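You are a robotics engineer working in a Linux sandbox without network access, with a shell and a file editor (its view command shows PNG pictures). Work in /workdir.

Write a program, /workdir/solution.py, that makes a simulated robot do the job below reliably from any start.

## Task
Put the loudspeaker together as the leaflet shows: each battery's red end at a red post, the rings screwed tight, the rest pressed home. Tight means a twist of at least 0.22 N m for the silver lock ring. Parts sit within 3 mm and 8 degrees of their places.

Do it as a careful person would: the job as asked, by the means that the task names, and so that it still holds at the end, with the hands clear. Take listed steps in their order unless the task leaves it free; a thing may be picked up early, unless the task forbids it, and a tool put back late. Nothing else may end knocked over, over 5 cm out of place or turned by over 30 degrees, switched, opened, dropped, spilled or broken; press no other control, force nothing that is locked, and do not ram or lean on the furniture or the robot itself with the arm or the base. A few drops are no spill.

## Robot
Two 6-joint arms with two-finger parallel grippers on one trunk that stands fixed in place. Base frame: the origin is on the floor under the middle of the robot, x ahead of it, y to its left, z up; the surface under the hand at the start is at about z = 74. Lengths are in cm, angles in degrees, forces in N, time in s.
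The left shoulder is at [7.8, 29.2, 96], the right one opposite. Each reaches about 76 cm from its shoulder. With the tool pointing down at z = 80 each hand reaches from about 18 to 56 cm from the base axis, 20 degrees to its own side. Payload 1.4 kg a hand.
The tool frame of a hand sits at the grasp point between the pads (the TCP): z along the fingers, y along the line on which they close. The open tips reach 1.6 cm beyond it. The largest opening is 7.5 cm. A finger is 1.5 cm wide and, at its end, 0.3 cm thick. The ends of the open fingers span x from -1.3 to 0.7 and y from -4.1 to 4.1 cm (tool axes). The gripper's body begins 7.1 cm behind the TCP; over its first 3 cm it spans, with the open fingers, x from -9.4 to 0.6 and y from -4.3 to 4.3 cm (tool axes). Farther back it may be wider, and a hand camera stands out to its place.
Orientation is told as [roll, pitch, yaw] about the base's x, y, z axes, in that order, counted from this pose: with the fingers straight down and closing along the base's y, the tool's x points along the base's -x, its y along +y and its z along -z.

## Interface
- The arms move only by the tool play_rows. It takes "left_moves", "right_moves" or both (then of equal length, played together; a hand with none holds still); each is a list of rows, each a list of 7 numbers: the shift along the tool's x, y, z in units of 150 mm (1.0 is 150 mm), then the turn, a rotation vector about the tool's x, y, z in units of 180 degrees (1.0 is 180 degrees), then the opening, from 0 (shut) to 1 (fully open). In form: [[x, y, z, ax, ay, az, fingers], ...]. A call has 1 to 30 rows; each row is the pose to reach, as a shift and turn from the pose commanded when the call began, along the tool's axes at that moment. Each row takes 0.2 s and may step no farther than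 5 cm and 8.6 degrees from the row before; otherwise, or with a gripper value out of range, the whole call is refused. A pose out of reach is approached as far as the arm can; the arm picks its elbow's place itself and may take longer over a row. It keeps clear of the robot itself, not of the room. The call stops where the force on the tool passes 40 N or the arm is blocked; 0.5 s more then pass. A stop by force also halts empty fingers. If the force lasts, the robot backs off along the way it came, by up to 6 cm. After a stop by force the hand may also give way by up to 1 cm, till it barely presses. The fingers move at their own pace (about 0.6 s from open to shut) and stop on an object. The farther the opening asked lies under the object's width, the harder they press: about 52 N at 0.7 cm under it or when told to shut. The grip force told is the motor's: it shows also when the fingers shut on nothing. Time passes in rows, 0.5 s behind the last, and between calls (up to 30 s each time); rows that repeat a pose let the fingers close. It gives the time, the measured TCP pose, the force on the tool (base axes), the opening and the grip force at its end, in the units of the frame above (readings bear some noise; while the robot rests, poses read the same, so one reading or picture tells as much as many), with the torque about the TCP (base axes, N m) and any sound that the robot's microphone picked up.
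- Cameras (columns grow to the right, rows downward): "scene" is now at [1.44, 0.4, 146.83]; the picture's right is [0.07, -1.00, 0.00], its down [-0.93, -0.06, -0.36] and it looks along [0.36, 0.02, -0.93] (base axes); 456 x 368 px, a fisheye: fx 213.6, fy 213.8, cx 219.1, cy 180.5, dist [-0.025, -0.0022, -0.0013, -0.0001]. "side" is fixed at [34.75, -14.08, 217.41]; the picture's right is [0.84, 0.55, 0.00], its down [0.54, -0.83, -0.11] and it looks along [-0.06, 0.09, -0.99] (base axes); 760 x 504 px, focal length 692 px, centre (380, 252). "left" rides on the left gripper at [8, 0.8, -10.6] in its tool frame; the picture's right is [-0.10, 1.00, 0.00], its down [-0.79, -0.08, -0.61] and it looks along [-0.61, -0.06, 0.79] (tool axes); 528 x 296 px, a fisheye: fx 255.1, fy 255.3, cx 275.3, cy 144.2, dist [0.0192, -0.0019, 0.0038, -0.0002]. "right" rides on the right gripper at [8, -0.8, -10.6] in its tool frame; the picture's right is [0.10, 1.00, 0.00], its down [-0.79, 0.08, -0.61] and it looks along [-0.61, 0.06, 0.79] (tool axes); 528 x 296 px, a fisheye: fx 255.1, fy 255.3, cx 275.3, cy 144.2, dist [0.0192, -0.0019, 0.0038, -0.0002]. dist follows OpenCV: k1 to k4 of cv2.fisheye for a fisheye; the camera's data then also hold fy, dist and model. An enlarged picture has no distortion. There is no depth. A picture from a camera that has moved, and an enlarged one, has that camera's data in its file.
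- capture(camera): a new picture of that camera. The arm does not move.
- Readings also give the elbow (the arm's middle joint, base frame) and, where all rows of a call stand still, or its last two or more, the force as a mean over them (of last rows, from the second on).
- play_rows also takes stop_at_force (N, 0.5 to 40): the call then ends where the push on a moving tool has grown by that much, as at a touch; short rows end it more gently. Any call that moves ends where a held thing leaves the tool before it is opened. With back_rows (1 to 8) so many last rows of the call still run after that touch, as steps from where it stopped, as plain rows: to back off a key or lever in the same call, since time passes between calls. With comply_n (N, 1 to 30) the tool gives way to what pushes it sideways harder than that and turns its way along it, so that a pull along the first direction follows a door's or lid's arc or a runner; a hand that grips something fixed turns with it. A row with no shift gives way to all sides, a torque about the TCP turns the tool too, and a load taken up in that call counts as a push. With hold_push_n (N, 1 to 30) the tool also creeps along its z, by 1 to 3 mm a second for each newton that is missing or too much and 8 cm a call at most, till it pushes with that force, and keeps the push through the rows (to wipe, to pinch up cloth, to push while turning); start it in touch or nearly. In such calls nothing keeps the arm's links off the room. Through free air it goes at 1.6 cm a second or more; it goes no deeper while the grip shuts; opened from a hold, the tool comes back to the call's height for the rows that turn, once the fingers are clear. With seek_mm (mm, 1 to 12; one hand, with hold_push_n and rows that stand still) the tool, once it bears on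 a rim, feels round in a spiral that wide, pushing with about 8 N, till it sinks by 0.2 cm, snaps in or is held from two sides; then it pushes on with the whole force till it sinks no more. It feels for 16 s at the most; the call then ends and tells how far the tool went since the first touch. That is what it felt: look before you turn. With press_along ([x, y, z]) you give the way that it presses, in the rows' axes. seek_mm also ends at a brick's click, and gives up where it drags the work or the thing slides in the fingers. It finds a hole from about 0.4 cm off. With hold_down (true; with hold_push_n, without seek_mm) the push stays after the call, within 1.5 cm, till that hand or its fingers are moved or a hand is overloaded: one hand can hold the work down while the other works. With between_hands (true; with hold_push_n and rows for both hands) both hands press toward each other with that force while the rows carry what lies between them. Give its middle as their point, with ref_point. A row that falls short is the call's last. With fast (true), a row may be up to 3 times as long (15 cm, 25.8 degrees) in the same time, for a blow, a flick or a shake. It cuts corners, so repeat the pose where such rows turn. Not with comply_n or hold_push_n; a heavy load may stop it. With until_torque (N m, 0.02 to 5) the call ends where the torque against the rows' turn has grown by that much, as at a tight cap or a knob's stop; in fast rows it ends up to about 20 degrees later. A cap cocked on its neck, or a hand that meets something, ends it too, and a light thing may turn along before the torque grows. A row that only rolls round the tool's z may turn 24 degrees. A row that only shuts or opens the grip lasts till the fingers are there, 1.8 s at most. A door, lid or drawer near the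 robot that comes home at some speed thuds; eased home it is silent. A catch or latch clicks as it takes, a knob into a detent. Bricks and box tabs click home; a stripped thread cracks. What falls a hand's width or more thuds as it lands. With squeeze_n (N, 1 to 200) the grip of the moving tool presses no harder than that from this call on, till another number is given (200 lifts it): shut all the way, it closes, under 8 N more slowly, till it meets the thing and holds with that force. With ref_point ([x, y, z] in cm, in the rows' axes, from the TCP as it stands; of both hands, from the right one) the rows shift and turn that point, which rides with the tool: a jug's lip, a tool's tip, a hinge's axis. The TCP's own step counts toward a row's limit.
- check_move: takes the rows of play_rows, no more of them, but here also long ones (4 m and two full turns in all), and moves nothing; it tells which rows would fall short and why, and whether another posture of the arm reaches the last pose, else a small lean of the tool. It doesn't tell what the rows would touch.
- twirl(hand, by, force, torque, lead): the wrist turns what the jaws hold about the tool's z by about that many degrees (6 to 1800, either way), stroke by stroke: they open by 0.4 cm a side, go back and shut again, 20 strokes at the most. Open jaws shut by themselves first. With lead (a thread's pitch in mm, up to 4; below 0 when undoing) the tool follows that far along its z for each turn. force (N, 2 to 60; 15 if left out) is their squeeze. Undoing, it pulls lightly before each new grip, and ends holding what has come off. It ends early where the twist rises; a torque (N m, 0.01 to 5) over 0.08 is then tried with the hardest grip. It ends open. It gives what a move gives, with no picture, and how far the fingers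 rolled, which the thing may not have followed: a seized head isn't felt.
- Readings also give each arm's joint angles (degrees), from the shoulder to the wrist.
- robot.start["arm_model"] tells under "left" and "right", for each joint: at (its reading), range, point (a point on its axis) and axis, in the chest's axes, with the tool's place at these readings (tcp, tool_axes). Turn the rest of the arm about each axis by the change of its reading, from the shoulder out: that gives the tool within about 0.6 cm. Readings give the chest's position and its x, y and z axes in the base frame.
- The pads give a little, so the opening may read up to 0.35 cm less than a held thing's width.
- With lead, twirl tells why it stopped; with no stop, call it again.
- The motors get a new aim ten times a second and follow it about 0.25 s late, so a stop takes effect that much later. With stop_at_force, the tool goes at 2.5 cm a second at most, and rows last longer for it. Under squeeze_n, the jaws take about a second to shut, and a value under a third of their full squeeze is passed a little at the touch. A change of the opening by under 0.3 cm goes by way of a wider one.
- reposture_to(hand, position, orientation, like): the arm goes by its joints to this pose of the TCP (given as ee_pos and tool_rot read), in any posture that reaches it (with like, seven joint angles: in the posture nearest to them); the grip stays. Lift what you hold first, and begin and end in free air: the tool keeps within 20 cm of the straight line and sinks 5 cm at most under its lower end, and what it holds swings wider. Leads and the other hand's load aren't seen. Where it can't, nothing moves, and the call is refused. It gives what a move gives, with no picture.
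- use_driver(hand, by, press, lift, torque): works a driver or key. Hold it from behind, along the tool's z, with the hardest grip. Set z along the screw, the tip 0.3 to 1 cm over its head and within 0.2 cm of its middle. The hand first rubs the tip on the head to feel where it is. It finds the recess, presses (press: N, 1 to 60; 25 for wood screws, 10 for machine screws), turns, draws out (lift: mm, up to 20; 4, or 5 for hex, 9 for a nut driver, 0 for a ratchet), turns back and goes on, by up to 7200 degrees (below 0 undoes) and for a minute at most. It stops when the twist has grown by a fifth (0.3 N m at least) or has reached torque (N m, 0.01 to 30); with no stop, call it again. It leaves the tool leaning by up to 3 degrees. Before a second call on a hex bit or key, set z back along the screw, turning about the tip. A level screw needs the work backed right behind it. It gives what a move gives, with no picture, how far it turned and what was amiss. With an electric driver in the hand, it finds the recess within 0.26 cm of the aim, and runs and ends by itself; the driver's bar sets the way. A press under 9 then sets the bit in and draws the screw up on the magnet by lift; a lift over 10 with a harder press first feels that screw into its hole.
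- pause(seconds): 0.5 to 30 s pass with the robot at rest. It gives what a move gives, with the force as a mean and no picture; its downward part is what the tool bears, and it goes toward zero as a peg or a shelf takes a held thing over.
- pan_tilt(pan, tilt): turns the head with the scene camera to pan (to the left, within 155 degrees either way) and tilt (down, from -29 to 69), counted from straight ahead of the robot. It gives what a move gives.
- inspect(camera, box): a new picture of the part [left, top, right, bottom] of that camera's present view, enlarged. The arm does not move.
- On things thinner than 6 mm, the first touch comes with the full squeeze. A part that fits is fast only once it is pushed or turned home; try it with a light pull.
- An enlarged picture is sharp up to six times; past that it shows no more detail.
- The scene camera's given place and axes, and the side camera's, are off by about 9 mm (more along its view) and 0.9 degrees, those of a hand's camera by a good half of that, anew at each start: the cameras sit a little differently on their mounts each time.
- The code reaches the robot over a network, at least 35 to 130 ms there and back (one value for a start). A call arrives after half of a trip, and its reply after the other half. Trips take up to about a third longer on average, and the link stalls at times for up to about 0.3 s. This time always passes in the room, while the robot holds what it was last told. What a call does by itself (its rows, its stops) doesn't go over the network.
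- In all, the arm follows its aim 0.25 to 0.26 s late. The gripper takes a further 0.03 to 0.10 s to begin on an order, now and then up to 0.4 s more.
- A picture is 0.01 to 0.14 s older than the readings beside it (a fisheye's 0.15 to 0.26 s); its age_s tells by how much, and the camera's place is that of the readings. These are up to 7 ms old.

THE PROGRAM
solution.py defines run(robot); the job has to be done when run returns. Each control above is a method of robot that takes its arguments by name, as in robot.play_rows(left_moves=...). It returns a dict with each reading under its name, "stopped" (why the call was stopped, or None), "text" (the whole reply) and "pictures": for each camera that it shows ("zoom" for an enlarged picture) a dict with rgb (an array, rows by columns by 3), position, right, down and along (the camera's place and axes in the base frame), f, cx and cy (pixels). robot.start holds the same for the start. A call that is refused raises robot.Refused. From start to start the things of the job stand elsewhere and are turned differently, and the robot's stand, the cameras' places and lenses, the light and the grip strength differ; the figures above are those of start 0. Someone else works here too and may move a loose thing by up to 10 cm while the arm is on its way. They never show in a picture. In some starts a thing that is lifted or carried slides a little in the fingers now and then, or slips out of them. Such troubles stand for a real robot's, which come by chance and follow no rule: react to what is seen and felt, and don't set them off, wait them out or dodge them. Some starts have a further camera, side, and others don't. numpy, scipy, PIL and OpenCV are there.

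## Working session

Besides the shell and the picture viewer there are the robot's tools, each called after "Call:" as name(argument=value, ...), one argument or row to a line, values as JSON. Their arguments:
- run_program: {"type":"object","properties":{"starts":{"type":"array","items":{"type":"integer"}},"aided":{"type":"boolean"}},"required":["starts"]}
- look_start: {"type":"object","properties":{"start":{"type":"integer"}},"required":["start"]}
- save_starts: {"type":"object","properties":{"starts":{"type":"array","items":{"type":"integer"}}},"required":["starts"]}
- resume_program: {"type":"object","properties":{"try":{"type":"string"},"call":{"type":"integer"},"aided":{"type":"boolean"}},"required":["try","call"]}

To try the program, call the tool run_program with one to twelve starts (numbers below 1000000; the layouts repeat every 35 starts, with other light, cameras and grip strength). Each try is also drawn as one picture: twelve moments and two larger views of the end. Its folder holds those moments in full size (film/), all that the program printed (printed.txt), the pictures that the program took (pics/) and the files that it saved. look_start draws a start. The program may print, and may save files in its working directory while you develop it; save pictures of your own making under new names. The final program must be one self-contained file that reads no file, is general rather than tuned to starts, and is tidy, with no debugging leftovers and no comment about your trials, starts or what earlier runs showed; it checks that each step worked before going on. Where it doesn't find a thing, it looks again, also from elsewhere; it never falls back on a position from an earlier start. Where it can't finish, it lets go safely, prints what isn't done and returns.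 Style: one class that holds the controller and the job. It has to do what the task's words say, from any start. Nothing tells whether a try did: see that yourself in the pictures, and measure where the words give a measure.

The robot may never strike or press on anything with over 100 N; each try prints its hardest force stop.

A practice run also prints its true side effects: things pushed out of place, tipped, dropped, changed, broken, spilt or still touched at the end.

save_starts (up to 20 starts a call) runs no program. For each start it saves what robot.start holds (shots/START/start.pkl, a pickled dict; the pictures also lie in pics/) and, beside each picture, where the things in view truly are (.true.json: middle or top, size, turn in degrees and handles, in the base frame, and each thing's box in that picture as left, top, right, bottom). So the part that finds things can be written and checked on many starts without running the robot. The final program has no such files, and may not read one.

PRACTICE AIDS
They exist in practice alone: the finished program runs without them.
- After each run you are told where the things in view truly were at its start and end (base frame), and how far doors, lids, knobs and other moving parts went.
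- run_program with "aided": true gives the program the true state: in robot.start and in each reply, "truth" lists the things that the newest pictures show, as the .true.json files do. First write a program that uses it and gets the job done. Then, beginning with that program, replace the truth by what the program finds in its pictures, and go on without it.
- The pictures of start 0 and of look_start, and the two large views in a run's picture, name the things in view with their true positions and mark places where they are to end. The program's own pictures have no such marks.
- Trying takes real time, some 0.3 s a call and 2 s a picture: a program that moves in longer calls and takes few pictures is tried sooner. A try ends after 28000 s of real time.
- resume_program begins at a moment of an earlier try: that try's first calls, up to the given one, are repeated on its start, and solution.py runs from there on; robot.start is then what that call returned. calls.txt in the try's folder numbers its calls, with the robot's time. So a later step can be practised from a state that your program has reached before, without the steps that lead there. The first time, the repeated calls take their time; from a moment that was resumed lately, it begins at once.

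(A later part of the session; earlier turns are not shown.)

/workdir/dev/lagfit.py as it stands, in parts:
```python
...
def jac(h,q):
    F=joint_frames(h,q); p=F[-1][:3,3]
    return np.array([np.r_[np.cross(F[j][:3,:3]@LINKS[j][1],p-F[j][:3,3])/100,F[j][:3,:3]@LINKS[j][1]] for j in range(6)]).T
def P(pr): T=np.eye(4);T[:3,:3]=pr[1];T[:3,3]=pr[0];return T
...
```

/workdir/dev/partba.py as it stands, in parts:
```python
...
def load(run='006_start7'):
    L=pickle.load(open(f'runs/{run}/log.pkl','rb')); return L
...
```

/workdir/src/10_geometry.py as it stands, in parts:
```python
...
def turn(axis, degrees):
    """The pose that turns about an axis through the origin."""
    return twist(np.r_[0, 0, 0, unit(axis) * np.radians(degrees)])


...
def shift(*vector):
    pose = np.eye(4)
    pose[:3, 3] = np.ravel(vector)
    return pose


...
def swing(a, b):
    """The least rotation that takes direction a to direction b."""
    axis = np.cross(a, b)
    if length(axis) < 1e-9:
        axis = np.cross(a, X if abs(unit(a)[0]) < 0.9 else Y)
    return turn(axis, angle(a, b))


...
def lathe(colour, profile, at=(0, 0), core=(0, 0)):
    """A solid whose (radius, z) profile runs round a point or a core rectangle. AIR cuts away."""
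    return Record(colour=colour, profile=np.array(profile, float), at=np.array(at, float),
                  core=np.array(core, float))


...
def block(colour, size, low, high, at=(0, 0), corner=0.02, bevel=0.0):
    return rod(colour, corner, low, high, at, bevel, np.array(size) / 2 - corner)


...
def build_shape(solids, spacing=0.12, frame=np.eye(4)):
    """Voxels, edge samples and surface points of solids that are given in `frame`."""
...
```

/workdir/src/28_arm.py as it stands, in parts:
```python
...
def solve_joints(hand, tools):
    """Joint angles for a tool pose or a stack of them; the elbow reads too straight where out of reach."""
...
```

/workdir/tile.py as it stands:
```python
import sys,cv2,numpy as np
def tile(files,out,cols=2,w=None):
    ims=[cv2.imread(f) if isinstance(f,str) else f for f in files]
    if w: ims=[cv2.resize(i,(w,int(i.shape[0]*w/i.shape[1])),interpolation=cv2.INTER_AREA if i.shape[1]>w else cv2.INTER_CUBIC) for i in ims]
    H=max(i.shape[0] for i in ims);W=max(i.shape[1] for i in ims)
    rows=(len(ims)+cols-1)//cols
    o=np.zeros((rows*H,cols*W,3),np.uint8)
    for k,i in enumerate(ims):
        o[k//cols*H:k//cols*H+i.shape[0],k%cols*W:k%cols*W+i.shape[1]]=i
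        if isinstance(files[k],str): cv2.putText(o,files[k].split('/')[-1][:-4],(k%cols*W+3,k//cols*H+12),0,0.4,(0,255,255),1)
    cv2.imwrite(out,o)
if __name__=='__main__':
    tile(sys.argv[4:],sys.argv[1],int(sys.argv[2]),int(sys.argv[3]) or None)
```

Call:
run_program(
  starts=[10],
  aided=true,
)

```text
start 10: the program ran to its end; ended at 105 s after 79 calls; force stops 11, the hardest at 63 N; side effects: none; picture: runs/008_start10/film.png
truly, at the start (base frame, cm): blue circuit board middle [34.4, 0.2, 77.9], turned -90.0 degrees; woofer middle [27.2, 15.7, 75.3], turned -89.0 degrees; woofer middle [33.1, -28.9, 76.4], turned -23.0 degrees; purple battery middle [29.6, 7.9, 75.7], turned 11.0 degrees; purple battery middle [27.4, -8.3, 74.9], turned 46.0 degrees; teal baffle middle [42.7, 0.2, 76.1], turned -90.0 degrees; silver lock ring middle [56.6, 26.3, 76.0], turned -81.0 degrees; round grille middle [30.9, 29.6, 75.2], turned 90.0 degrees; copper tweeter middle [36.4, -6.0, 76.0], turned -43.0 degrees; orange bumper middle [44.0, 29.4, 76.7], turned 60.0 degrees; silver lock ring middle [45.7, -20.3, 76.0], turned -76.0 degrees; round grille middle [27.7, -19.8, 74.5], turned 50.0 degrees; copper tweeter middle [63.0, 4.0, 74.9], turned -6.0 degrees; orange bumper middle [57.3, -26.4, 76.7], turned 93.0 degrees; white bass tube middle [35.7, 29.7, 76.2], turned -115.0 degrees; yellow knob middle [36.3, -22.3, 75.8], turned 38.0 degrees
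truly, at the end (base frame, cm): blue circuit board middle [34.5, 0.2, 77.9], turned -90.0 degrees; woofer middle [27.2, 15.7, 75.3], turned -89.0 degrees; woofer middle [33.1, -28.9, 76.4], turned -23.0 degrees; purple battery middle [29.6, 7.9, 75.7], turned 11.0 degrees; purple battery middle [27.4, -8.3, 74.9], turned 46.0 degrees; teal baffle middle [42.8, 0.2, 76.1], turned -90.0 degrees; silver lock ring middle [56.7, 26.3, 76.0], turned -81.0 degrees; round grille middle [31.0, 29.6, 75.2], turned 91.0 degrees; copper tweeter middle [36.5, -6.0, 76.0], turned -43.0 degrees; orange bumper middle [44.1, 29.4, 76.7], turned 60.0 degrees; silver lock ring middle [45.7, -20.3, 76.0], turned -76.0 degrees; round grille middle [27.7, -19.8, 74.5], turned 50.0 degrees; copper tweeter middle [63.0, 4.0, 74.9], turned -6.0 degrees; orange bumper middle [57.3, -26.4, 76.7], turned 93.0 degrees; white bass tube middle [35.8, 29.7, 76.2], turned -115.0 degrees; yellow knob middle [36.3, -22.3, 75.8], turned 38.0 degrees
9]
left_tool_rot: [0.5, -34.1, -15.5]
left_ft_force: [-1.4, 0.0, -3.9]
left_moment: [0.03, -0.08, -0.02]
left_width: 0.0
left_grasp_force: 0.1
left_joint angles: [16.5, 21.8, 0.0, 128.0, -3.9, 91.0, 0.9]
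left_elbow: [17.31, 26.65, 120.66]
right_ee_pos: [25.69, -8.29, 101.55]
right_tool_rot: [0.5, 0.6, 0.8]
right_ft_force: [-1.1, -0.6, 0.2]
right_moment: [0.04, 0.03, -0.01]
right_width: 7.47
right_grasp_force: 0.0
right_joint angles: [41.7, 12.1, 0.0, 83.1, 84.8, 89.2, 41.0]
right_elbow: [11.35, -25.27, 121.78]
chest position: [-0.0, -0.0, 95.98]
chest axes: [[1.0, 0.0, 0.0], [0.0, 1.0, 0.0], [0.0, 0.0, 1.0]]
head pan, tilt: [-19.6, 48.3]
stops so far: 11, the hardest at 63 N
null [43.49 19.15 79.94] [  0.5 -33.8 -15.4] err [-0.51  0.15 -1.06] [ 0.71  1.05 -0.12] F [-0.7, -0.9, -4.7] [0.05, -0.07, 0.02] 98.7 None
touch [44.24 18.92 76.76] [  0.5 -35.5 -15.5] err [ 0.24 -0.08 -4.24] [ 0.26 -0.59 -0.21] F [-2.7, 0.1, 2.5] [0.03, -0.02, 0.01] 101.8 stopped in row 7 (left hand): the force on the tool changed by as much as was asked; the commanded pose now lies on the row's line, as far along as the tool got
t: 101.8
left_ee_pos: [44.24, 18.92, 76.76]
left_tool_rot: [0.5, -35.5, -15.5]
left_ft_force: [-2.7, 0.1, 2.5]
left_moment: [0.03, -0.02, 0.01]
left_width: 0.0
left_grasp_force: 0.2
left_joint angles: [16.5, 28.4, 0.0, 129.1, -13.0, 91.1, 0.8]
left_elbow: [20.07, 25.81, 119.24]
right_ee_pos: [25.69, -8.29, 101.55]
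right_tool_rot: [0.5, 0.6, 0.8]
right_ft_force: [0.2, 0.6, 1.1]
right_moment: [-0.02, 0.02, -0.02]
right_width: 7.47
right_grasp_force: 0.0
right_joint angles: [41.7, 12.1, 0.0, 83.1, 84.8, 89.2, 41.0]
right_elbow: [11.35, -25.27, 121.78]
left joints allow a turn about the tool's z of: [120.0, -120.0]
chest position: [-0.01, -0.0, 95.98]
chest axes: [[1.0, 0.0, 0.0002], [0.0, 1.0, 0.0], [-0.0002, 0.0, 1.0]]
head pan, tilt: [-19.6, 48.3]
stops so far: 11, the hardest at 63 N
stopped in row 7 (left hand): the force on the tool changed by as much as was asked; the commanded pose now lies on the row's line, as far along as the tool got
still [44.24 18.92 76.77] [  0.5 -35.5 -15.5] err [ 0.24 -0.08 -4.23] [ 0.26 -0.59 -0.21] F [-1.6, 0.2, 1.7] [0.02, -0.08, 0.0] 103.0 None
up6 [43.85 19.03 81.87] [  0.5 -34.5 -15.5] err [-0.15  0.03  0.87] [ 0.53  0.37 -0.21] F [-0.7, 0.4, -4.1] [-0.01, -0.07, 0.03] 104.5 None
reposture [43.7  19.13 83.  ] [  0.4 -34.2 -15.4] err [-0.3   0.13 -1.  ] [ 0.53  0.69 -0.17] F [-0.4, -0.2, -2.9] [0.0, -0.1, -0.02] 105.3 None
```

```bash
cd /workdir && grep -E '^(go|z[0-9]|down|side|up|dn|push|still|repos|null|touch|STOP|stopped|the |pushed|press|held|hold)' runs/008_start10/printed.txt | cut -c1-260
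```

```text
go [43.39 19.39 86.33] [  0.4   0.5 -13.4] err [-0.61  0.39  0.33] [0.51 0.39 1.6 ] F [-8.2, 3.1, -0.7] [0.07, 0.0, 0.06] 3.0 None
go [44.39 19.15 80.81] [  0.4  -0.9 -14.2] err [0.39 0.15 0.81] [ 0.16 -0.97  0.8 ] F [0.4, -0.2, 2.2] [0.03, 0.05, 0.06] 4.5 None
z78 [44.33 19.15 78.94] [  0.4  -0.9 -14.2] err [0.33 0.15 0.94] [ 0.16 -0.97  0.8 ] F [0.6, 0.5, 1.9] [0.1, 0.03, 0.06] 5.7 None
z77 [44.44 19.14 78.04] [  0.3  -1.2 -14.2] err [0.44 0.14 1.04] [-0.01 -1.24  0.8 ] F [0.7, 0.0, 2.4] [0.05, 0.06, 0.02] 6.8 None
z76 [44.53 19.09 77.01] [  0.3  -1.2 -14.2] err [0.53 0.09 1.01] [-0.01 -1.24  0.8 ] F [1.1, 0.7, 3.5] [0.06, 0.08, 0.01] 8.0 None
z75 [44.59 19.06 76.58] [  0.3  -1.2 -14.3] err [0.59 0.06 1.58] [-0.01 -1.24  0.7 ] F [0.7, -0.1, 7.0] [0.02, -0.01, 0.11] 9.2 None
z74 [44.59 19.09 76.53] [  0.3  -1.2 -14.3] err [0.59 0.09 2.53] [-0.01 -1.24  0.7 ] F [-1.7, 0.6, 10.2] [0.07, 0.08, 0.1] 10.3 None
z73 [44.58 19.1  76.47] [  0.3  -1.2 -14.3] err [0.58 0.1  3.47] [-0.01 -1.24  0.7 ] F [-4.7, 1.5, 14.4] [0.04, 0.12, 0.05] 11.5 None
z72 [44.59 19.06 76.39] [  0.4  -0.9 -14.4] err [0.59 0.06 4.39] [ 0.16 -0.97  0.6 ] F [-5.4, 2.0, 18.1] [0.04, 0.03, 0.04] 12.6 None
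z71 [44.59 19.06 76.33] [  0.4  -0.8 -14.4] err [0.59 0.06 5.33] [ 0.18 -0.88  0.6 ] F [-5.4, 2.7, 22.6] [0.04, 0.06, 0.04] 13.8 None
z70 [44.62 19.08 76.27] [  0.4  -0.5 -14.4] err [0.62 0.08 6.27] [ 0.26 -0.59  0.6 ] F [-3.6, 1.1, 26.5] [0.11, 0.14, 0.04] 14.9 None
z72 [44.61 19.06 76.39] [  0.4  -0.5 -14.4] err [0.61 0.06 4.39] [ 0.26 -0.59  0.6 ] F [1.8, -0.1, 19.0] [0.08, 0.14, 0.04] 16.1 None
z74 [44.62 19.05 76.52] [  0.4  -0.6 -14.4] err [0.62 0.05 2.52] [ 0.23 -0.68  0.6 ] F [7.2, -1.2, 10.5] [0.06, 0.19, 0.06] 17.2 None
z76 [44.6  19.05 76.63] [  0.4  -0.7 -14.4] err [0.6  0.05 0.63] [ 0.21 -0.78  0.6 ] F [7.7, -0.4, 2.8] [-0.03, 0.09, 0.07] 18.4 None
z80 [43.45 19.39 78.89] [  0.5   1.6 -14.4] err [-0.55  0.39 -1.11] [0.89 1.42 0.59] F [-0.1, 0.2, -2.8] [0.03, -0.03, 0.01] 19.8 None
down [44.27 19.13 76.48] [  0.4  -0.7 -14.4] err [0.27 0.13 2.98] [ 0.21 -0.78  0.6 ] F [-1.7, 0.1, 13.2] [0.02, 0.03, 0.05] 21.3 None
side[1, 0, 0] [44.38 19.25 76.49] [  0.4   0.9 -14.3] err [-0.62  0.25  2.99] [0.61 0.77 0.7 ] F [-8.0, 2.0, 13.2] [0.07, -0.12, 0.06] 22.5 None
side[2, 0, 0] [44.48 19.31 76.5 ] [  0.4   3.  -14.5] err [-1.52  0.31  3.  ] [1.15 2.8  0.49] F [-9.2, 2.3, 12.4] [0.05, -0.1, 0.07] 23.6 None
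side[0, 0, 0] [44.3  19.14 76.49] [  0.4   0.1 -14.7] err [0.3  0.14 2.99] [ 0.41 -0.01  0.3 ] F [5.2, -1.9, 13.8] [0.03, 0.02, 0.03] 24.8 None
side[-2, 0, 0] [44.14 19.12 76.49] [  0.9  -3.8 -15. ] err [2.14 0.12 2.99] [-0.11 -3.9   0.03] F [5.6, -0.2, 13.6] [0.09, 0.1, -0.03] 25.9 None
side[0, 0, 0] [44.28 19.19 76.48] [  1.   -0.8 -14.9] err [0.28 0.19 2.98] [ 0.76 -1.03  0.11] F [-7.1, 2.1, 11.8] [0.12, -0.05, 0.01] 27.1 None
side[0, 1, 0] [44.36 19.42 76.48] [  0.   -0.8 -14.8] err [ 0.36 -0.58  2.98] [-0.21 -0.77  0.2 ] F [-0.7, -2.1, 14.0] [0.09, 0.0, 0.06] 28.2 None
side[0, 2, 0] [44.41 19.55 76.51] [ -1.5  -0.9 -14.8] err [ 0.41 -1.45  3.01] [-1.68 -0.48  0.19] F [4.6, -4.2, 13.5] [0.12, 0.12, 0.09] 29.4 None
side[0, 0, 0] [44.31 19.19 76.48] [ -0.3  -0.7 -15.1] err [0.31 0.19 2.98] [-0.47 -0.6  -0.1 ] F [-6.9, 2.0, 13.2] [-0.02, 0.03, -0.08] 30.6 None
side[0, -2, 0] [44.22 18.9  76.42] [  3.1   0.3 -15.2] err [0.22 1.9  2.92] [ 3.07 -0.52 -0.21] F [-7.0, 6.8, 12.7] [-0.03, -0.13, -0.06] 31.7 None
side[0, 0, 0] [44.34 19.25 76.44] [  1.9   0.1 -14.9] err [0.34 0.25 2.94] [ 1.86 -0.39  0.1 ] F [5.2, -1.2, 13.6] [0.14, -0.02, 0.05] 32.9 None
up [43.92 19.   80.85] [  0.5   0.3 -14.9] err [-0.08  0.   -1.15] [0.56 0.16 0.1 ] F [-1.2, -0.4, -1.9] [0.01, -0.08, 0.03] 34.0 None
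dn [44.47 18.8  79.12] [  0.4  -1.2 -14.9] err [ 0.47 -0.2   1.12] [ 0.08 -1.26  0.1 ] F [0.1, -0.3, 1.9] [0.08, 0.08, -0.01] 35.4 None
push10 [44.52 18.8  76.52] [  0.4  -1.2 -14.9] err [ 0.52 -0.2  -1.48] [ 0.08 -1.26  0.1 ] F [-1.4, -0.1, 9.8] [0.09, 0.12, 0.01] 37.9 None
still [44.53 18.8  76.52] [  0.4  -1.2 -14.9] err [ 0.53 -0.2  -1.48] [ 0.08 -1.26  0.1 ] F [-3.5, 0.4, 10.3] [0.1, 0.04, 0.02] 39.1 None
push25 [44.55 18.82 76.31] [  0.4  -0.6 -14.9] err [ 0.55 -0.18 -1.69] [ 0.23 -0.68  0.1 ] F [-6.2, 1.7, 24.3] [0.12, 0.07, 0.03] 41.6 None
still [44.55 18.82 76.31] [  0.4  -0.6 -14.9] err [ 0.55 -0.18 -1.69] [ 0.23 -0.68  0.1 ] F [-5.6, 1.3, 24.7] [0.11, 0.06, 0.01] 42.8 None
up6 [44.54 18.79 76.66] [  0.4  -0.6 -14.9] err [ 0.54 -0.21 -1.34] [ 0.23 -0.68  0.1 ] F [4.6, -1.7, 1.2] [0.03, -0.01, 0.02] 44.3 None
reposture [43.72 19.07 79.72] [  0.4   0.8 -14.9] err [-0.28  0.07 -1.28] [0.59 0.67 0.1 ] F [0.1, 0.0, -2.8] [0.0, -0.06, 0.04] 45.1 None
null [43.55 19.12 80.  ] [  0.4   1.2 -14.9] err [-0.45  0.12 -1.  ] [0.7  1.06 0.1 ] F [-0.5, -0.8, -2.7] [0.02, -0.08, -0.03] 46.3 None
touch [44.4  18.85 76.66] [  0.4  -1.1 -14.9] err [ 0.4  -0.15 -4.34] [ 0.1  -1.17  0.1 ] F [-0.5, 0.1, 1.6] [0.08, -0.08, -0.01] 49.9 stopped in row 8 (left hand): the force on the tool changed by as much as was asked; the commanded pose now lies on the row's
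stopped in row 8 (left hand): the force on the tool changed by as much as was asked; the commanded pose now lies on the row's line, as far along as the tool got
still [44.4  18.85 76.66] [  0.4  -1.1 -14.9] err [ 0.4  -0.15 -4.34] [ 0.1  -1.17  0.1 ] F [0.4, 0.2, 1.5] [0.02, -0.08, 0.0] 51.0 None
up6 [43.9  19.   81.49] [  0.4   0.2 -14.9] err [-0.1   0.    0.49] [0.44 0.09 0.1 ] F [-0.9, -1.1, -2.0] [-0.01, -0.05, -0.01] 52.7 None
reposture [43.55 19.11 82.54] [  0.4   1.3 -14.9] err [-0.45  0.11 -1.46] [0.72 1.15 0.1 ] F [1.0, -0.5, -2.6] [0.03, -0.05, 0.03] 53.5 None
go [43.13 19.18 85.16] [ -0.4 -31.6 -14.7] err [-0.87  0.18 -0.84] [0.55 3.37 0.08] F [5.8, -1.1, -0.4] [-0.02, 0.1, 0.0] 55.3 None
go [43.89 18.97 80.42] [ -0.5 -34.9 -14.6] err [-0.11 -0.03  0.42] [-0.37  0.2   0.11] F [-0.5, 0.1, 3.0] [-0.02, 0.12, -0.01] 56.7 None
z78 [44.08 18.9  78.6 ] [ -0.5 -35.3 -14.6] err [ 0.08 -0.1   0.6 ] [-0.47 -0.19  0.11] F [0.2, 0.3, 3.0] [0.0, 0.12, -0.03] 57.9 None
z77 [44.33 18.84 77.71] [ -0.5 -35.5 -14.6] err [ 0.33 -0.16  0.71] [-0.52 -0.38  0.11] F [0.1, 0.8, 3.6] [-0.02, 0.1, -0.04] 59.0 None
z76 [44.29 18.9  76.73] [ -0.5 -35.2 -14.6] err [ 0.29 -0.1   0.73] [-0.45 -0.09  0.11] F [-0.4, -0.6, 4.4] [0.0, 0.11, -0.01] 60.2 None
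z75 [44.26 18.84 76.61] [ -0.5 -35.3 -14.6] err [ 0.26 -0.16  1.61] [-0.47 -0.19  0.11] F [-4.0, 1.4, 14.0] [0.06, 0.21, 0.01] 61.5 None
z74 [44.29 18.92 76.56] [ -0.5 -35.4 -14.6] err [ 0.29 -0.08  2.56] [-0.5  -0.28  0.11] F [-10.8, 2.4, 23.8] [0.1, 0.28, 0.0] 62.7 None
z73 [44.2 18.9 76.3] [ -0.4 -35.2 -14.6] err [ 0.2 -0.1  3.3] [-0.37 -0.11  0.17] F [-16.0, 4.5, 35.0] [0.14, 0.27, 0.02] 63.9 None
STOP stopped in row 3 (left hand): the force on the tool passed its limit at 46 N (the readings are from after the stop); the commanded pose is now the measured one []
z72 [44.42 19.07 76.7 ] [  0.3 -35.7 -14.8] err [0. 0. 0.] [0. 0. 0.] F [-2.5, 0.9, 3.2] [0.07, 0.0, 0.02] 64.8 stopped in row 3 (left hand): the force on the tool passed its limit at 46 N (the readings are from after the stop); the commanded pose is now the m
STOP stopped in row 3 (left hand): the force on the tool passed its limit at 59 N (the readings are from after the stop); the commanded pose is now the measured one []
z71 [44.47 19.16 76.68] [  0.6 -35.8 -14.9] err [0. 0. 0.] [0. 0. 0.] F [-2.5, -0.5, 2.9] [0.07, 0.06, 0.03] 65.9 stopped in row 3 (left hand): the force on the tool passed its limit at 59 N (the readings are from after the stop); the commanded pose is now the
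STOP stopped in row 4 (left hand): the force on the tool passed its limit at 63 N (the readings are from after the stop); the commanded pose is now the measured one []
z70 [44.51 19.22 76.69] [  1.4 -35.8 -15.3] err [0. 0. 0.] [0. 0. 0.] F [-2.5, -0.9, 4.0] [0.08, 0.06, 0.04] 67.1 stopped in row 4 (left hand): the force on the tool passed its limit at 63 N (the readings are from after the stop); the commanded pose is now the
STOP stopped in row 4 (left hand): the force on the tool passed its limit at 50 N (the readings are from after the stop); the commanded pose is now the measured one []
z72 [44.51 19.22 76.72] [  1.6 -35.9 -15.3] err [0. 0. 0.] [0. 0. 0.] F [-2.4, -0.3, 4.6] [0.04, 0.1, 0.04] 68.3 stopped in row 4 (left hand): the force on the tool passed its limit at 50 N (the readings are from after the stop); the commanded pose is now the 
z74 [44.49 19.16 76.49] [  1.4 -35.9 -15.3] err [0.49 0.16 2.49] [ 0.87 -1.17  0.51] F [-13.8, 3.5, 26.2] [0.09, 0.22, 0.02] 69.4 None
z76 [44.48 19.14 76.67] [  1.4 -35.9 -15.4] err [0.48 0.14 0.67] [ 0.86 -1.17  0.41] F [-5.0, 1.4, 9.2] [0.08, -0.05, 0.05] 70.6 None
z80 [43.53 19.22 78.88] [  0.6 -34.  -15.3] err [-0.47  0.22 -1.12] [0.74 0.84 0.04] F [-0.9, -0.3, -3.9] [0.03, -0.13, 0.05] 72.0 None
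down [43.93 19.15 76.35] [  0.6 -34.3 -15.3] err [-0.07  0.15  2.85] [0.66 0.55 0.04] F [-14.8, 3.9, 35.0] [0.12, 0.29, 0.03] 73.5 None
STOP stopped in row 3 (left hand): the force on the tool passed its limit at 42 N (the readings are from after the stop); the commanded pose is now the measured one []
side[1, 0, 0] [44.   19.11 76.69] [  0.7 -34.1 -15.3] err [0. 0. 0.] [0. 0. 0.] F [-1.6, -0.4, 6.4] [0.06, 0.1, 0.01] 74.6 stopped in row 3 (left hand): the force on the tool passed its limit at 42 N (the readings are from after the stop); the commanded pose i
STOP stopped in row 4 (left hand): the force on the tool passed its limit at 47 N (the readings are from after the stop); the commanded pose is now the measured one []
side[2, 0, 0] [44.05 19.13 76.76] [  0.5 -32.7 -15.3] err [0. 0. 0.] [0. 0. 0.] F [1.1, -0.6, 4.6] [0.07, 0.13, 0.03] 75.7 stopped in row 4 (left hand): the force on the tool passed its limit at 47 N (the readings are from after the stop); the commanded pose i
side[0, 0, 0] [43.94 19.07 76.36] [  0.5 -34.7 -15.4] err [-0.06  0.07  2.86] [ 0.47  0.18 -0.11] F [-15.2, 4.2, 34.6] [0.17, 0.3, 0.0] 77.1 None
side[-2, 0, 0] [43.74 18.91 76.46] [  1.8 -39.1 -16.1] err [ 1.74 -0.09  2.96] [ 0.29 -4.33 -0.01] F [-12.5, 3.4, 28.9] [0.13, 0.22, -0.05] 78.2 None
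STOP stopped in row 3 (left hand): the force on the tool passed its limit at 42 N (the readings are from after the stop); the commanded pose is now the measured one []
side[0, 0, 0] [43.9  19.09 76.67] [  2.  -37.6 -16. ] err [0. 0. 0.] [0. 0. 0.] F [-0.9, -0.2, 7.4] [0.07, 0.13, 0.01] 79.2 stopped in row 3 (left hand): the force on the tool passed its limit at 42 N (the readings are from after the stop); the commanded pose 
STOP stopped in row 4 (left hand): the force on the tool passed its limit at 44 N (the readings are from after the stop); the commanded pose is now the measured one []
side[0, 1, 0] [43.9  19.11 76.72] [ -0.8 -37.6 -14.8] err [0. 0. 0.] [0. 0. 0.] F [-1.5, 0.2, 4.1] [-0.01, 0.1, -0.02] 80.5 stopped in row 4 (left hand): the force on the tool passed its limit at 44 N (the readings are from after the stop); the commanded pose 
side[0, 2, 0] [43.91 19.46 76.36] [ -2.9 -37.1 -14. ] err [-0.09 -1.54  2.86] [-2.8  -1.45 -0.71] F [-23.0, 1.7, 31.7] [0.12, 0.0, 0.17] 81.8 None
STOP stopped in row 3 (left hand): the force on the tool passed its limit at 40 N (the readings are from after the stop); the commanded pose is now the measured one []
side[0, 0, 0] [43.98 19.18 76.71] [ -1.3 -36.7 -14.9] err [0. 0. 0.] [0. 0. 0.] F [-1.0, -1.5, 5.9] [0.1, 0.13, 0.06] 82.9 stopped in row 3 (left hand): the force on the tool passed its limit at 40 N (the readings are from after the stop); the commanded pose i
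STOP stopped in row 4 (left hand): the force on the tool passed its limit at 44 N (the readings are from after the stop); the commanded pose is now the measured one []
side[0, -2, 0] [43.99 19.   76.7 ] [  3.1 -35.5 -16.5] err [0. 0. 0.] [0. 0. 0.] F [0.1, -0.4, 4.8] [0.12, 0.12, 0.08] 84.1 stopped in row 4 (left hand): the force on the tool passed its limit at 44 N (the readings are from after the stop); the commanded pose 
STOP stopped in row 4 (left hand): the force on the tool passed its limit at 42 N (the readings are from after the stop); the commanded pose is now the measured one []
side[0, 0, 0] [43.99 19.07 76.7 ] [  1.7 -35.4 -15.9] err [0. 0. 0.] [0. 0. 0.] F [-2.8, 0.4, 4.2] [0.03, 0.1, -0.02] 85.4 stopped in row 4 (left hand): the force on the tool passed its limit at 42 N (the readings are from after the stop); the commanded pose i
up [44.49 18.91 81.44] [  0.6 -36.3 -15.5] err [ 0.49 -0.09 -0.56] [ 0.13 -1.38 -0.15] F [0.1, -0.5, -2.9] [0.01, -0.05, 0.04] 86.4 None
dn [44.11 18.96 78.24] [  0.5 -35.1 -15.5] err [ 0.11 -0.04  0.24] [ 0.37 -0.2  -0.21] F [0.0, -1.0, 3.1] [0.06, 0.06, 0.01] 87.8 None
push10 [44.33 18.9  76.62] [  0.5 -35.5 -15.5] err [ 0.33 -0.1  -1.38] [ 0.26 -0.59 -0.21] F [-5.6, 0.5, 14.9] [0.11, 0.2, 0.0] 90.3 None
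still [44.33 18.9  76.62] [  0.5 -35.6 -15.4] err [ 0.33 -0.1  -1.38] [ 0.24 -0.69 -0.11] F [-6.5, 1.0, 17.0] [0.13, 0.18, 0.02] 91.5 None
push25 [44.36 18.9  76.53] [  0.5 -35.6 -15.4] err [ 0.36 -0.1  -1.47] [ 0.24 -0.69 -0.11] F [-12.2, 2.8, 26.4] [0.19, 0.24, 0.02] 94.0 None
still [44.36 18.9  76.53] [  0.5 -35.6 -15.4] err [ 0.36 -0.1  -1.47] [ 0.24 -0.69 -0.11] F [-12.9, 2.5, 26.9] [0.17, 0.25, 0.0] 95.2 None
up6 [43.59 19.13 79.1 ] [  0.5 -34.1 -15.5] err [-0.41  0.13  1.1 ] [ 0.63  0.76 -0.22] F [-0.5, -0.4, -3.4] [0.01, -0.12, -0.01] 96.7 None
reposture [43.59 19.12 79.99] [  0.5 -34.1 -15.5] err [-0.41  0.12 -1.01] [ 0.63  0.76 -0.22] F [-1.4, 0.0, -3.9] [0.03, -0.08, -0.02] 97.5 None
null [43.49 19.15 79.94] [  0.5 -33.8 -15.4] err [-0.51  0.15 -1.06] [ 0.71  1.05 -0.12] F [-0.7, -0.9, -4.7] [0.05, -0.07, 0.02] 98.7 None
touch [44.24 18.92 76.76] [  0.5 -35.5 -15.5] err [ 0.24 -0.08 -4.24] [ 0.26 -0.59 -0.21] F [-2.7, 0.1, 2.5] [0.03, -0.02, 0.01] 101.8 stopped in row 7 (left hand): the force on the tool changed by as much as was asked; the commanded pose now lies on the row's
stopped in row 7 (left hand): the force on the tool changed by as much as was asked; the commanded pose now lies on the row's line, as far along as the tool got
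still [44.24 18.92 76.77] [  0.5 -35.5 -15.5] err [ 0.24 -0.08 -4.23] [ 0.26 -0.59 -0.21] F [-1.6, 0.2, 1.7] [0.02, -0.08, 0.0] 103.0 None
up6 [43.85 19.03 81.87] [  0.5 -34.5 -15.5] err [-0.15  0.03  0.87] [ 0.53  0.37 -0.21] F [-0.7, 0.4, -4.1] [-0.01, -0.07, 0.03] 104.5 None
reposture [43.7  19.13 83.  ] [  0.4 -34.2 -15.4] err [-0.3   0.13 -1.  ] [ 0.53  0.69 -0.17] F [-0.4, -0.2, -2.9] [0.0, -0.1, -0.02] 105.3 None
```

```bash
cd /workdir && cat > dev/lagfit2.py <<'E'
exec(open('dev/lagfit.py').read().split('for s in')[0])
L=pickle.load(open('runs/008_start10/log.pkl','rb')); A=[];B=[]
for m in L:
    if m[7] or m[0][:4] in('push','stil','up6','touc'): continue
    q=solve_joints('left',P(m[2])); c=solve_joints('left',P(m[1])); A.append(c-q); B.append(jac('left',q).T@np.r_[m[4],m[5]])
    print(m[0].ljust(16),q.round(1),c-q,B[-1])
A=np.array(A);B=np.array(B)
for j in range(6): k=np.polyfit(A[:,j],B[:,j],1); print(j,k,np.std(np.polyval(k,A[:,j])-B[:,j]))
print([m[8] for m in L if m[0]=='push10'][0].split('\n')[-3:])
E
python3 dev/lagfit2.py
```

```text
go               [-15.7  40.  -12.6 -26.8   0.4   2.3] [-0.29  1.3  -1.54 -0.28 -0.38 -1.31] [0.35 1.12 2.77 2.08 0.19 0.01]
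go               [-15.8  45.   -8.4 -37.4   0.4   1.6] [-0.25  0.9   0.53 -0.55 -0.42 -0.55] [ 0.03 -0.84 -0.52  0.04  0.    0.06]
z78              [-15.8  46.7  -6.8 -40.7   0.4   1.6] [-0.22  1.25  0.23 -0.59 -0.43 -0.58] [ 0.32 -0.74 -0.45  0.03  0.2   0.03]
z77              [-15.7  47.5  -6.2 -42.5   0.3   1.5] [-0.29  1.47  0.13 -0.41 -0.33 -0.51] [ 0.1  -0.96 -0.61  0.    0.06  0.01]
z76              [-15.8  48.9  -6.1 -44.    0.3   1.6] [-0.25  1.29  0.39 -0.5  -0.33 -0.54] [ 0.4  -1.4  -0.86  0.02  0.2  -0.03]
z75              [-15.8  49.5  -6.1 -44.5   0.3   1.5] [-0.23  1.87  0.78 -1.46 -0.33 -0.47] [ 0.15 -2.81 -1.52  0.1   0.04  0.1 ]
z74              [-15.8  49.5  -6.1 -44.6   0.3   1.5] [-0.27  3.08  0.95 -2.84 -0.33 -0.43] [ 0.15 -3.44 -1.08  0.93  0.07  0.09]
z73              [-15.8  49.6  -6.  -44.7   0.3   1.5] [-0.28  4.34  1.02 -4.16 -0.33 -0.42] [ 0.12 -4.4  -0.66  1.88  0.03  0.03]
z72              [-15.8  50.   -6.6 -44.3   0.4   1.4] [-0.19  5.27  1.6  -5.97 -0.42 -0.41] [ 0.22 -5.73 -1.1   2.15  0.11  0.01]
z71              [-15.8  50.1  -6.7 -44.3   0.4   1.4] [-0.19  6.49  1.69 -7.39 -0.42 -0.41] [ 0.49 -7.38 -1.79  2.42  0.21 -0.02]
z70              [-15.8  50.5  -7.2 -43.8   0.4   1.4] [-0.22  7.52  2.1  -9.14 -0.41 -0.38] [ 0.07 -9.2  -3.17  2.18  0.08  0.02]
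z72              [-15.8  50.4  -7.3 -43.6   0.4   1.4] [-0.2   4.85  2.31 -6.68 -0.41 -0.4 ] [ 0.2  -7.43 -3.86  0.53  0.11  0.02]
z74              [-15.8  50.2  -7.2 -43.6   0.4   1.4] [-0.19  2.43  2.07 -3.91 -0.41 -0.41] [ 0.38 -5.22 -4.32 -1.11  0.14  0.03]
z76              [-15.9  49.9  -7.  -43.6   0.4   1.5] [-0.18  0.24  1.33 -0.88 -0.42 -0.42] [ 0.76 -2.44 -3.16 -1.62  0.23  0.  ]
z80              [-15.9  47.2  -7.2 -38.4   0.5   1.4] [-0.18 -1.31 -0.7   0.41 -0.46 -0.42] [ 0.07  1.04  0.52 -0.13  0.06  0.  ]
down             [-15.9  49.4  -5.6 -44.5   0.4   1.5] [-0.16  3.84  0.59 -3.74 -0.42 -0.44] [-0.1  -4.63 -1.7   0.98 -0.05  0.06]
side[1, 0, 0]    [-15.7  51.   -8.5 -41.6   0.4   1.4] [-0.02  4.07 -0.32 -4.66 -0.38 -0.68] [-0.03 -3.49  0.59  2.51  0.06  0.06]
side[2, 0, 0]    [-15.6  53.3 -12.3 -37.9   0.3   1.1] [ 0.21  3.82 -0.47 -6.36 -0.34 -0.71] [-0.03 -2.94  1.18  2.87  0.03  0.07]
side[0, 0, 0]    [-15.9  50.2  -7.  -43.1   0.4   1.2] [-0.16  3.06  1.96 -5.13 -0.4  -0.14] [-0.13 -6.27 -4.4  -0.69 -0.04  0.05]
side[-2, 0, 0]   [-16.2  46.4  -0.4 -49.7   1.    1.2] [-0.58  3.36  2.41 -1.98 -0.98  0.59] [ 0.5  -6.06 -4.45 -0.82  0.31 -0.1 ]
side[0, 0, 0]    [-16.1  49.3  -5.5 -44.6   1.    1.2] [ 0.04  3.94  0.42 -3.58 -1.02 -0.14] [ 0.05 -3.03  0.61  2.25  0.16 -0.01]
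side[0, 1, 0]    [-15.4  49.3  -5.5 -44.6   0.    0.6] [ 0.59  3.43  1.46 -4.08 -0.01 -0.79] [-0.82 -5.24 -2.42  0.62 -0.29  0.16]
side[0, 2, 0]    [-14.6  49.2  -5.4 -44.7  -1.5  -0.2] [ 1.12  3.06  2.28 -4.45  1.5  -1.32] [-1.04 -6.03 -4.28 -0.64 -0.45  0.23]
side[0, 0, 0]    [-15.6  49.5  -5.7 -44.4  -0.3   0.5] [-0.45  3.81  0.66 -3.76  0.29  0.55] [-0.06 -3.56  0.32  2.3  -0.03 -0.08]
side[0, -2, 0]   [-17.3  50.5  -7.4 -42.7   3.1   2.1] [-1.25  3.86  0.04 -4.3  -3.09  1.44] [ 1.76 -3.23  0.82  2.53  0.84 -0.29]
side[0, 0, 0]    [-16.3  50.3  -7.1 -43.1   1.9   1.4] [ 0.27  2.95  2.02 -5.12 -1.9  -0.37] [ 0.15 -6.17 -4.3  -0.65  0.25  0.02]
up               [-16.2  45.2  -8.8 -36.2   0.5   1.3] [ 0.21 -1.14 -0.83  1.66 -0.49 -0.31] [-0.25  0.8   0.63  0.09 -0.09  0.06]
dn               [-16.3  46.7  -7.4 -40.5   0.4   1.4] [ 0.23  1.24  0.76 -0.81 -0.43 -0.33] [-0.11 -0.65 -0.32  0.13  0.01 -0.  ]
reposture        [-16.2  46.3  -7.9 -37.7   0.4   1.3] [ 0.15 -1.37 -0.85  1.41 -0.38 -0.25] [ 0.05  0.97  0.42 -0.21  0.02  0.04]
null             [-16.2  46.1  -8.  -36.9   0.4   1.3] [ 0.14 -1.11 -0.71  0.61 -0.37 -0.24] [-0.38  0.97  0.51 -0.14 -0.11  0.01]
reposture        [-16.2  43.9 -10.3 -32.3   0.4   1.3] [ 0.16 -1.38 -1.33  1.4  -0.37 -0.26] [-0.05  0.78  0.09 -0.43  0.01  0.04]
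go               [-16.3  14.5  32.  -78.1   0.4   1.3] [-0.07 -1.2   0.82 -3.01  0.35 -0.24] [ 0.22 -0.4  -1.93 -1.21  0.05  0.01]
go               [-16.3  21.3  37.8 -94.    0.5   1.4] [-0.08  0.85  0.1  -1.04  0.32 -0.27] [-0.03 -0.94 -0.52 -0.08 -0.06  0.02]
z78              [-16.3  24.7  38.7 -98.7   0.5   1.4] [-0.05  1.03  0.19 -0.91  0.29 -0.28] [ 0.11 -1.03 -0.73 -0.22  0.01 -0.02]
z77              [ -16.3   26.7   38.6 -100.8    0.5    1.4] [-0.07  0.93  0.64 -1.06  0.3  -0.27] [ 0.28 -1.25 -0.79 -0.25  0.07 -0.04]
z76              [ -16.2   28.6   38.7 -102.5    0.4    1.3] [-0.15  1.04  0.76 -1.59  0.35 -0.2 ] [-0.28 -1.52 -0.91 -0.3  -0.14  0.04]
z75              [ -16.3   28.7   38.9 -103.     0.5    1.4] [-0.04  2.85  0.75 -3.3   0.28 -0.29] [ 0.1  -4.26 -1.5  -0.29  0.05 -0.  ]
z74              [ -16.2   28.8   39.  -103.3    0.4    1.3] [-0.18  4.83  0.72 -5.14  0.36 -0.18] [-0.28 -6.57 -0.98  0.28 -0.1   0.01]
z73              [ -16.3   29.3   39.1 -103.5    0.6    1.4] [-0.06  6.5   0.63 -6.92  0.2  -0.28] [-0.04 -9.65 -1.31  0.39  0.05 -0.02]
z74              [ -16.5   29.1   39.2 -104.1    2.1    1. ] [ 0.15  4.58  0.54 -4.25 -1.33  0.13] [-0.13 -6.94 -0.3   0.62  0.1  -0.03]
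z76              [ -16.5   28.7   39.2 -103.8    2.1    0.9] [ 0.17  0.87  0.34 -0.33 -1.28  0.2 ] [ 0.05 -2.52 -0.15  0.15  0.15 -0.02]
z80              [-16.4  23.6  38.7 -96.4   1.2   1. ] [ 0.1  -1.47 -0.82  1.28 -0.47  0.15] [-0.16  1.46  1.24  0.44 -0.02  0.03]
down             [ -16.4   28.9   39.  -102.1    1.2    0.9] [ 0.03  5.81  0.77 -7.29 -0.43  0.22] [-0.1  -9.79 -1.79  0.26  0.08 -0.01]
side[0, 0, 0]    [ -16.4   28.8   39.3 -102.8    1.1    0.9] [ 0.09  5.87  0.43 -6.61 -0.32  0.25] [-0.07 -9.54 -1.48  0.37  0.11 -0.07]
side[-2, 0, 0]   [ -17.4   27.9   44.1 -111.1    2.6    1. ] [-0.    4.61  0.53 -1.06 -1.24  0.95] [-0.15 -8.01 -1.42 -0.36  0.14 -0.12]
side[0, 2, 0]    [ -14.4   28.3   42.2 -107.6   -2.7    0.3] [ 1.35  5.82 -1.12 -2.57  1.54 -1.92] [-1.61 -7.35  1.9   1.5  -0.79  0.33]
up               [-16.5  20.1  37.1 -93.6   1.2   0.8] [ 0.13 -1.27 -0.59  3.15 -0.41  0.32] [-0.14  1.02  0.7   0.21 -0.04  0.04]
dn               [-16.5  25.5  38.6 -99.1   1.1   0.8] [ 0.17  0.29  0.3  -0.49 -0.31  0.27] [-0.37 -1.14 -0.86 -0.31 -0.11  0.02]
reposture        [-16.5  21.8  38.  -93.9   1.1   0.8] [ 0.15 -1.31 -0.74  1.14 -0.29  0.27] [-0.17  1.59  1.54  0.62 -0.04 -0.03]
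null             [-16.5  21.8  38.  -93.6   1.1   0.9] [ 0.17 -1.33 -0.7   0.82 -0.35  0.18] [-0.39  1.75  1.39  0.5  -0.12  0.03]
reposture        [-16.4  17.1  35.7 -87.    1.    0.8] [ 0.05 -1.21 -0.81  1.22 -0.19  0.28] [-0.14  1.03  0.88  0.26 -0.04 -0.02]
0 [-1.07 -0.02] 0.21861356713120286
1 [-1.24 -0.38] 1.270924861532593
2 [-1.58 -0.12] 0.7015945091996169
3 [-0.15  0.07] 0.9817860793304889
4 [-0.24 -0.05] 0.12167957563122367
5 [-0.13 -0.01] 0.04738794553431727
['chest position: [-0.01, -0.0, 96.02]', 'chest axes: [[1.0, 0.0, 0.0001], [0.0, 1.0, 0.0], [-0.0001, 0.0, 1.0]]', 'head pan, tilt: [-19.6, 48.3]']
```

```bash
cd /workdir
cat > src/30_parts.py <<'E'


# ---------------------------------------------------------------- the kit

TABLE, MAT = 74.0, 75.1
BAY, COLLAR, DECK = 6.62, 7.1, 3.6
PINS = [(2.47, 9.97), (2.47, -9.97)]
PEGS = [(1.71, 1.8), (0.61, -1.8)]
SHAFT, PORT, TWEETER_HOLES = (-1.4, 0), (1.4, 0), [(0, 2.75), (0, -2.75)]


def case_solids():
    solids = [block(DARK, (5.97, 24.52), 0, 0.38, corner=0.5), block(DARK, (5.97, 21), 0.38, 2.38, corner=0.5),
              block(AIR, (5.44, 20.47), 0.38, 2.38, corner=0.24)]
    for side, pin, peg in zip((1, -1), PINS, PEGS):
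        bay = (0, side * BAY)
        solids += [block(DARK, (3.53, 0.33), 0.38, 2.84, (0, side * 11.4)),
                   block(DARK, (2.52, 7.08), 0.38, 1.02, bay), block(AIR, (2.02, 6.58), 0.38, 1.02, bay),
                   block(DARK, (4.02, 0.54), 0.38, 0.78, (0, side * 1.8)), rod(LIGHT, 0.24, 0.78, 1.5, peg, 0.1),
                   rod(DARK, 0.5, 0.38, 2.38, pin), rod(DARK, 0.195, 2.38, 3.02, pin, 0.1)]
        for end in (1, -1):
            solids += [block(LIGHT, (1.2, 0.22), 1.02, 1.89, (0, side * BAY + end * 3.4)),
                       block(LIGHT, (0.586, 2.775), 0, 0.325, (end * 3.353, side * 11.458)),
                       block(LIGHT, (2.2, 0.586), 0, 0.325, (end * 1.96, side * 12.553))]
    return solids


def baffle_solids():
    solids = [lathe(TEAL, [(0.48, 0), (0.55, 0.07), (0.55, 1.13), (0.48, 1.2)], core=(2.45, 9.95))]
    for at in (0, COLLAR), (0, -COLLAR):
        solids += [rod(TEAL, 2.366, 1.2, 2.0, at, 0.07), lathe(AIR, [(2.12, 0), (2.12, 1.93), (2.19, 2.001)], at)]
    for radius, places in (0.8, TWEETER_HOLES + [PORT]), (0.324, [SHAFT]), (0.23, PINS):
        solids += [lathe(AIR, [(radius, 0), (radius, 1.13), (radius + 0.07, 1.201)], at) for at in places]
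    return solids


def board_solids():
    return [block(BLUE, (4.4, 5.0), 0, 0.16, corner=0.285), *(rod(AIR, 0.25, 0, 0.16, at) for at in PEGS),
            block(LIGHT, (1.38, 1.38), 0.16, 1.39, SHAFT), rod(LIGHT, 0.293, 1.39, 4.0, SHAFT, 0.08),
            rod(LIGHT, 0.32, 0.16, 0.91, (-0.5, 1.8)), rod(LIGHT, 0.32, 0.16, 0.91, (-1.4, 1.8)),
            block(DARK, (0.98, 0.98), 0.16, 0.23, (0.5, 0))]


SOLIDS = {
    'case': case_solids(),
    'battery': [lathe(PURPLE, [(0.82, 0), (0.9, 0.08), (0.9, 5.2)]), rod(RED, 0.9, 5.2, 6.5, bevel=0.08)],
    'board': board_solids(),
    'baffle': baffle_solids(),
    'woofer': [lathe(LIGHT, [(1.17, 0), (1.25, 0.08), (1.25, 0.8)]),
               lathe(DARK, [(1.33, 0.8), (2.1, 1.65), (2.1, 1.97), (2.35, 1.971), (2.35, 2.53), (2.28, 2.6)]),
               rod(AIR, 1.97, 2.41, 2.6), rod(YELLOW, 1.59, 2.3, 2.41)],
    'ring': [rod(LIGHT, 2.8, 0, 1.9, bevel=0.07),
             lathe(AIR, [(2.53, 0), (2.53, 1.3), (2.14, 1.301), (2.14, 1.54), (2.41, 1.541), (2.41, 1.9)])],
    'grille': [lathe(DARK, [(2.27, 0), (2.35, 0.08), (2.35, 0.9), (2.25, 1.0)])],
    'tweeter': [lathe(DARK, [(0.7, 0), (0.8, 0.1), (0.8, 1.0)]), rod(ORANGE, 1.15, 1.0, 1.9, bevel=0.08),
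                rod(DARK, 0.743, 1.8, 1.9)],
    'tube': [lathe(LIGHT, [(0.72, 0), (0.8, 0.08), (0.8, 1.42), (1.0, 1.421), (1.0, 2.2)]),
             lathe(AIR, [(0.59, 0), (0.59, 2.04), (0.75, 2.201)])],
    'knob': [rod(YELLOW, 0.88, 0, 1.5, bevel=0.1), rod(AIR, 0.32, 0, 1.1)],
    'bumper': [block(ORANGE, (5.8, 1.6), 0, 3.2, corner=0.42), block(AIR, (3.7, 0.45), 0, 2.6)],
}


@lru_cache(None)
def shape_of(kind):
    return build_shape(SOLIDS[kind], 0.2 if kind in ('case', 'baffle') else 0.1)


def hold(width, centre, reach, closing=Y, bearings=(0,), cost=0.0):
    """Two opposite patches that the pads can pinch; `reach` is their half size, across and along."""
    frames = [shift(centre) @ turn(Z, bearing) @ swing(Y, closing) for bearing in bearings]
    return Record(width=width, frames=frames, reach=reach, cost=cost)


def part(seats, entry, holds, spins=36, rests=(0, 180), let_go=0.0, push=18.0, presses=((0, 0),)):
    """`entry` and `let_go` are heights over the seat: where the part first meets the kit and from where it
    may be pushed home after release.  `rests` are the tilts at which it can lie, `spins` its symmetry."""
    return Record(seats=seats, entry=entry, holds=holds, rests=rests, let_go=let_go, push=push, presses=presses,
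                  spins=np.array([turn(Z, 360 * k / spins) for k in range(spins)]))


ALL_ROUND, BOTH_WAYS = range(0, 360, 15), (0, 180)
PARTS = {
    'battery': part([shift(0, y, 1.3) @ turn(X, 90) @ shift(0, 0, -3.25) for y in (BAY, -BAY)], 1.4,
                    [hold(1.8, (0, 0, 3.25), (0, 1.2)), hold(6.5, (0, 0, 3.25), (0.5, 0.5), Z, BOTH_WAYS, 3)],
                    rests=(90,), let_go=0.6),
    'board': part([shift(0, 0, 0.8)], 0.75, [hold(0.59, (*SHAFT, 2.8), (0, 1.1), bearings=ALL_ROUND)],
                  spins=1, rests=(0,)),
    'baffle': part([shift(0, 0, 2.4)], 2.4,
                   [hold(4.73, (0, y, 1.6), (0, 0.33), bearings=ALL_ROUND, cost=1) for y in (COLLAR, -COLLAR)]
                   + [hold(6.0, (0, 0, 0.6), (0.8, 0.5), bearings=(90, 270))], spins=1, rests=(0,)),
    'woofer': part([shift(0, y, 2.43) for y in (COLLAR, -COLLAR)], 1.0,
                   [hold(4.7, (0, 0, 2.26), (0, 0.28)), hold(2.5, (0, 0, 0.42), (0, 0.35), cost=2)],
                   rests=(0, 121, 180), let_go=0.25),
    'ring': part([shift(0, y, 3.72) for y in (COLLAR, -COLLAR)], 1.35, [hold(5.6, (0, 0, 0.95), (0, 0.85))]),
    'grille': part([shift(0, y, 5.26) for y in (COLLAR, -COLLAR)], 0.4, [hold(4.7, (0, 0, 0.5), (0, 0.4))]),
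    'tweeter': part([shift(*at, DECK - 1.0) for at in TWEETER_HOLES], 1.0,
                    [hold(2.3, (0, 0, 1.42), (0, 0.4)), hold(1.9, (0, 0, 0.95), (0.5, 0.5), Z, BOTH_WAYS, 2)],
                    rests=(0, 70, 180), let_go=0.5),
    'tube': part([shift(*PORT, DECK - 1.42)], 1.42,
                 [hold(2.0, (0, 0, 1.8), (0, 0.38)), hold(2.2, (0, 0, 1.1), (0.55, 0.55), Z, BOTH_WAYS, 2)],
                 rests=(0, 81, 180), let_go=0.8),
    'knob': part([shift(*SHAFT, 3.75)], 1.05,
                 [hold(1.76, (0, 0, 0.72), (0, 0.65)), hold(1.5, (0, 0, 0.75), (0.5, 0.5), Z, BOTH_WAYS, 2)],
                 rests=(0, 90, 180), let_go=0.5),
    'bumper': part([shift(0, y, 0.4) for y in (11.4, -11.4)], 2.45,
                   [hold(1.6, (0, 0, 1.6), (2.4, 1.5)), hold(5.8, (0, 0, 1.6), (0.4, 1.5), X, cost=0.5),
                    hold(3.2, (0, 0, 1.6), (2.4, 0.7), Z, BOTH_WAYS, 1)],
                   spins=2, rests=(0, 90, 180), let_go=1.5),
}
E
python3 - <<'E'
import json,glob
import numpy as np
for s in (2,5,7):
  for f in glob.glob(f'/workdir/shots/{s}/pics/*scene.true.json'):
    d=json.load(open(f)); print(d.keys(),[t for t in d['things'] if t['tilt']>40])
E
python3 tile.py v.png 3 600 runs/004_start0/pics/00[6-9]_zoom.png runs/004_start0/pics/005_scene.png shots/3/pics/*side.png
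```

```text
dict_keys(['time_s', 'things']) [{'name': 'woofer', 'centre': [31.9, -22.4, 75.7], 'size': [4.7, 4.7, 2.6], 'yaw': -74.0, 'tilt': 59, 'foot_top_z': [72.4, 79.0], 'box': [276, 223, 289, 234]}]
dict_keys(['time_s', 'things']) [{'name': 'woofer', 'centre': [58.0, 0.3, 75.7], 'size': [4.7, 4.7, 2.6], 'yaw': 32.0, 'tilt': 59, 'foot_top_z': [72.4, 79.0], 'box': [266, 153, 278, 162]}, {'name': 'orange bumper', 'centre': [57.3, -21.7, 74.8], 'size': [1.6, 5.8, 3.2], 'yaw': -166.0, 'tilt': 90, 'foot_top_z': [74.0, 75.6], 'box': [312, 169, 326, 182]}]
dict_keys(['time_s', 'things']) [{'name': 'woofer', 'centre': [53.1, -14.6, 75.7], 'size': [4.7, 4.7, 2.6], 'yaw': 68.0, 'tilt': 58, 'foot_top_z': [72.2, 79.2]}]
```

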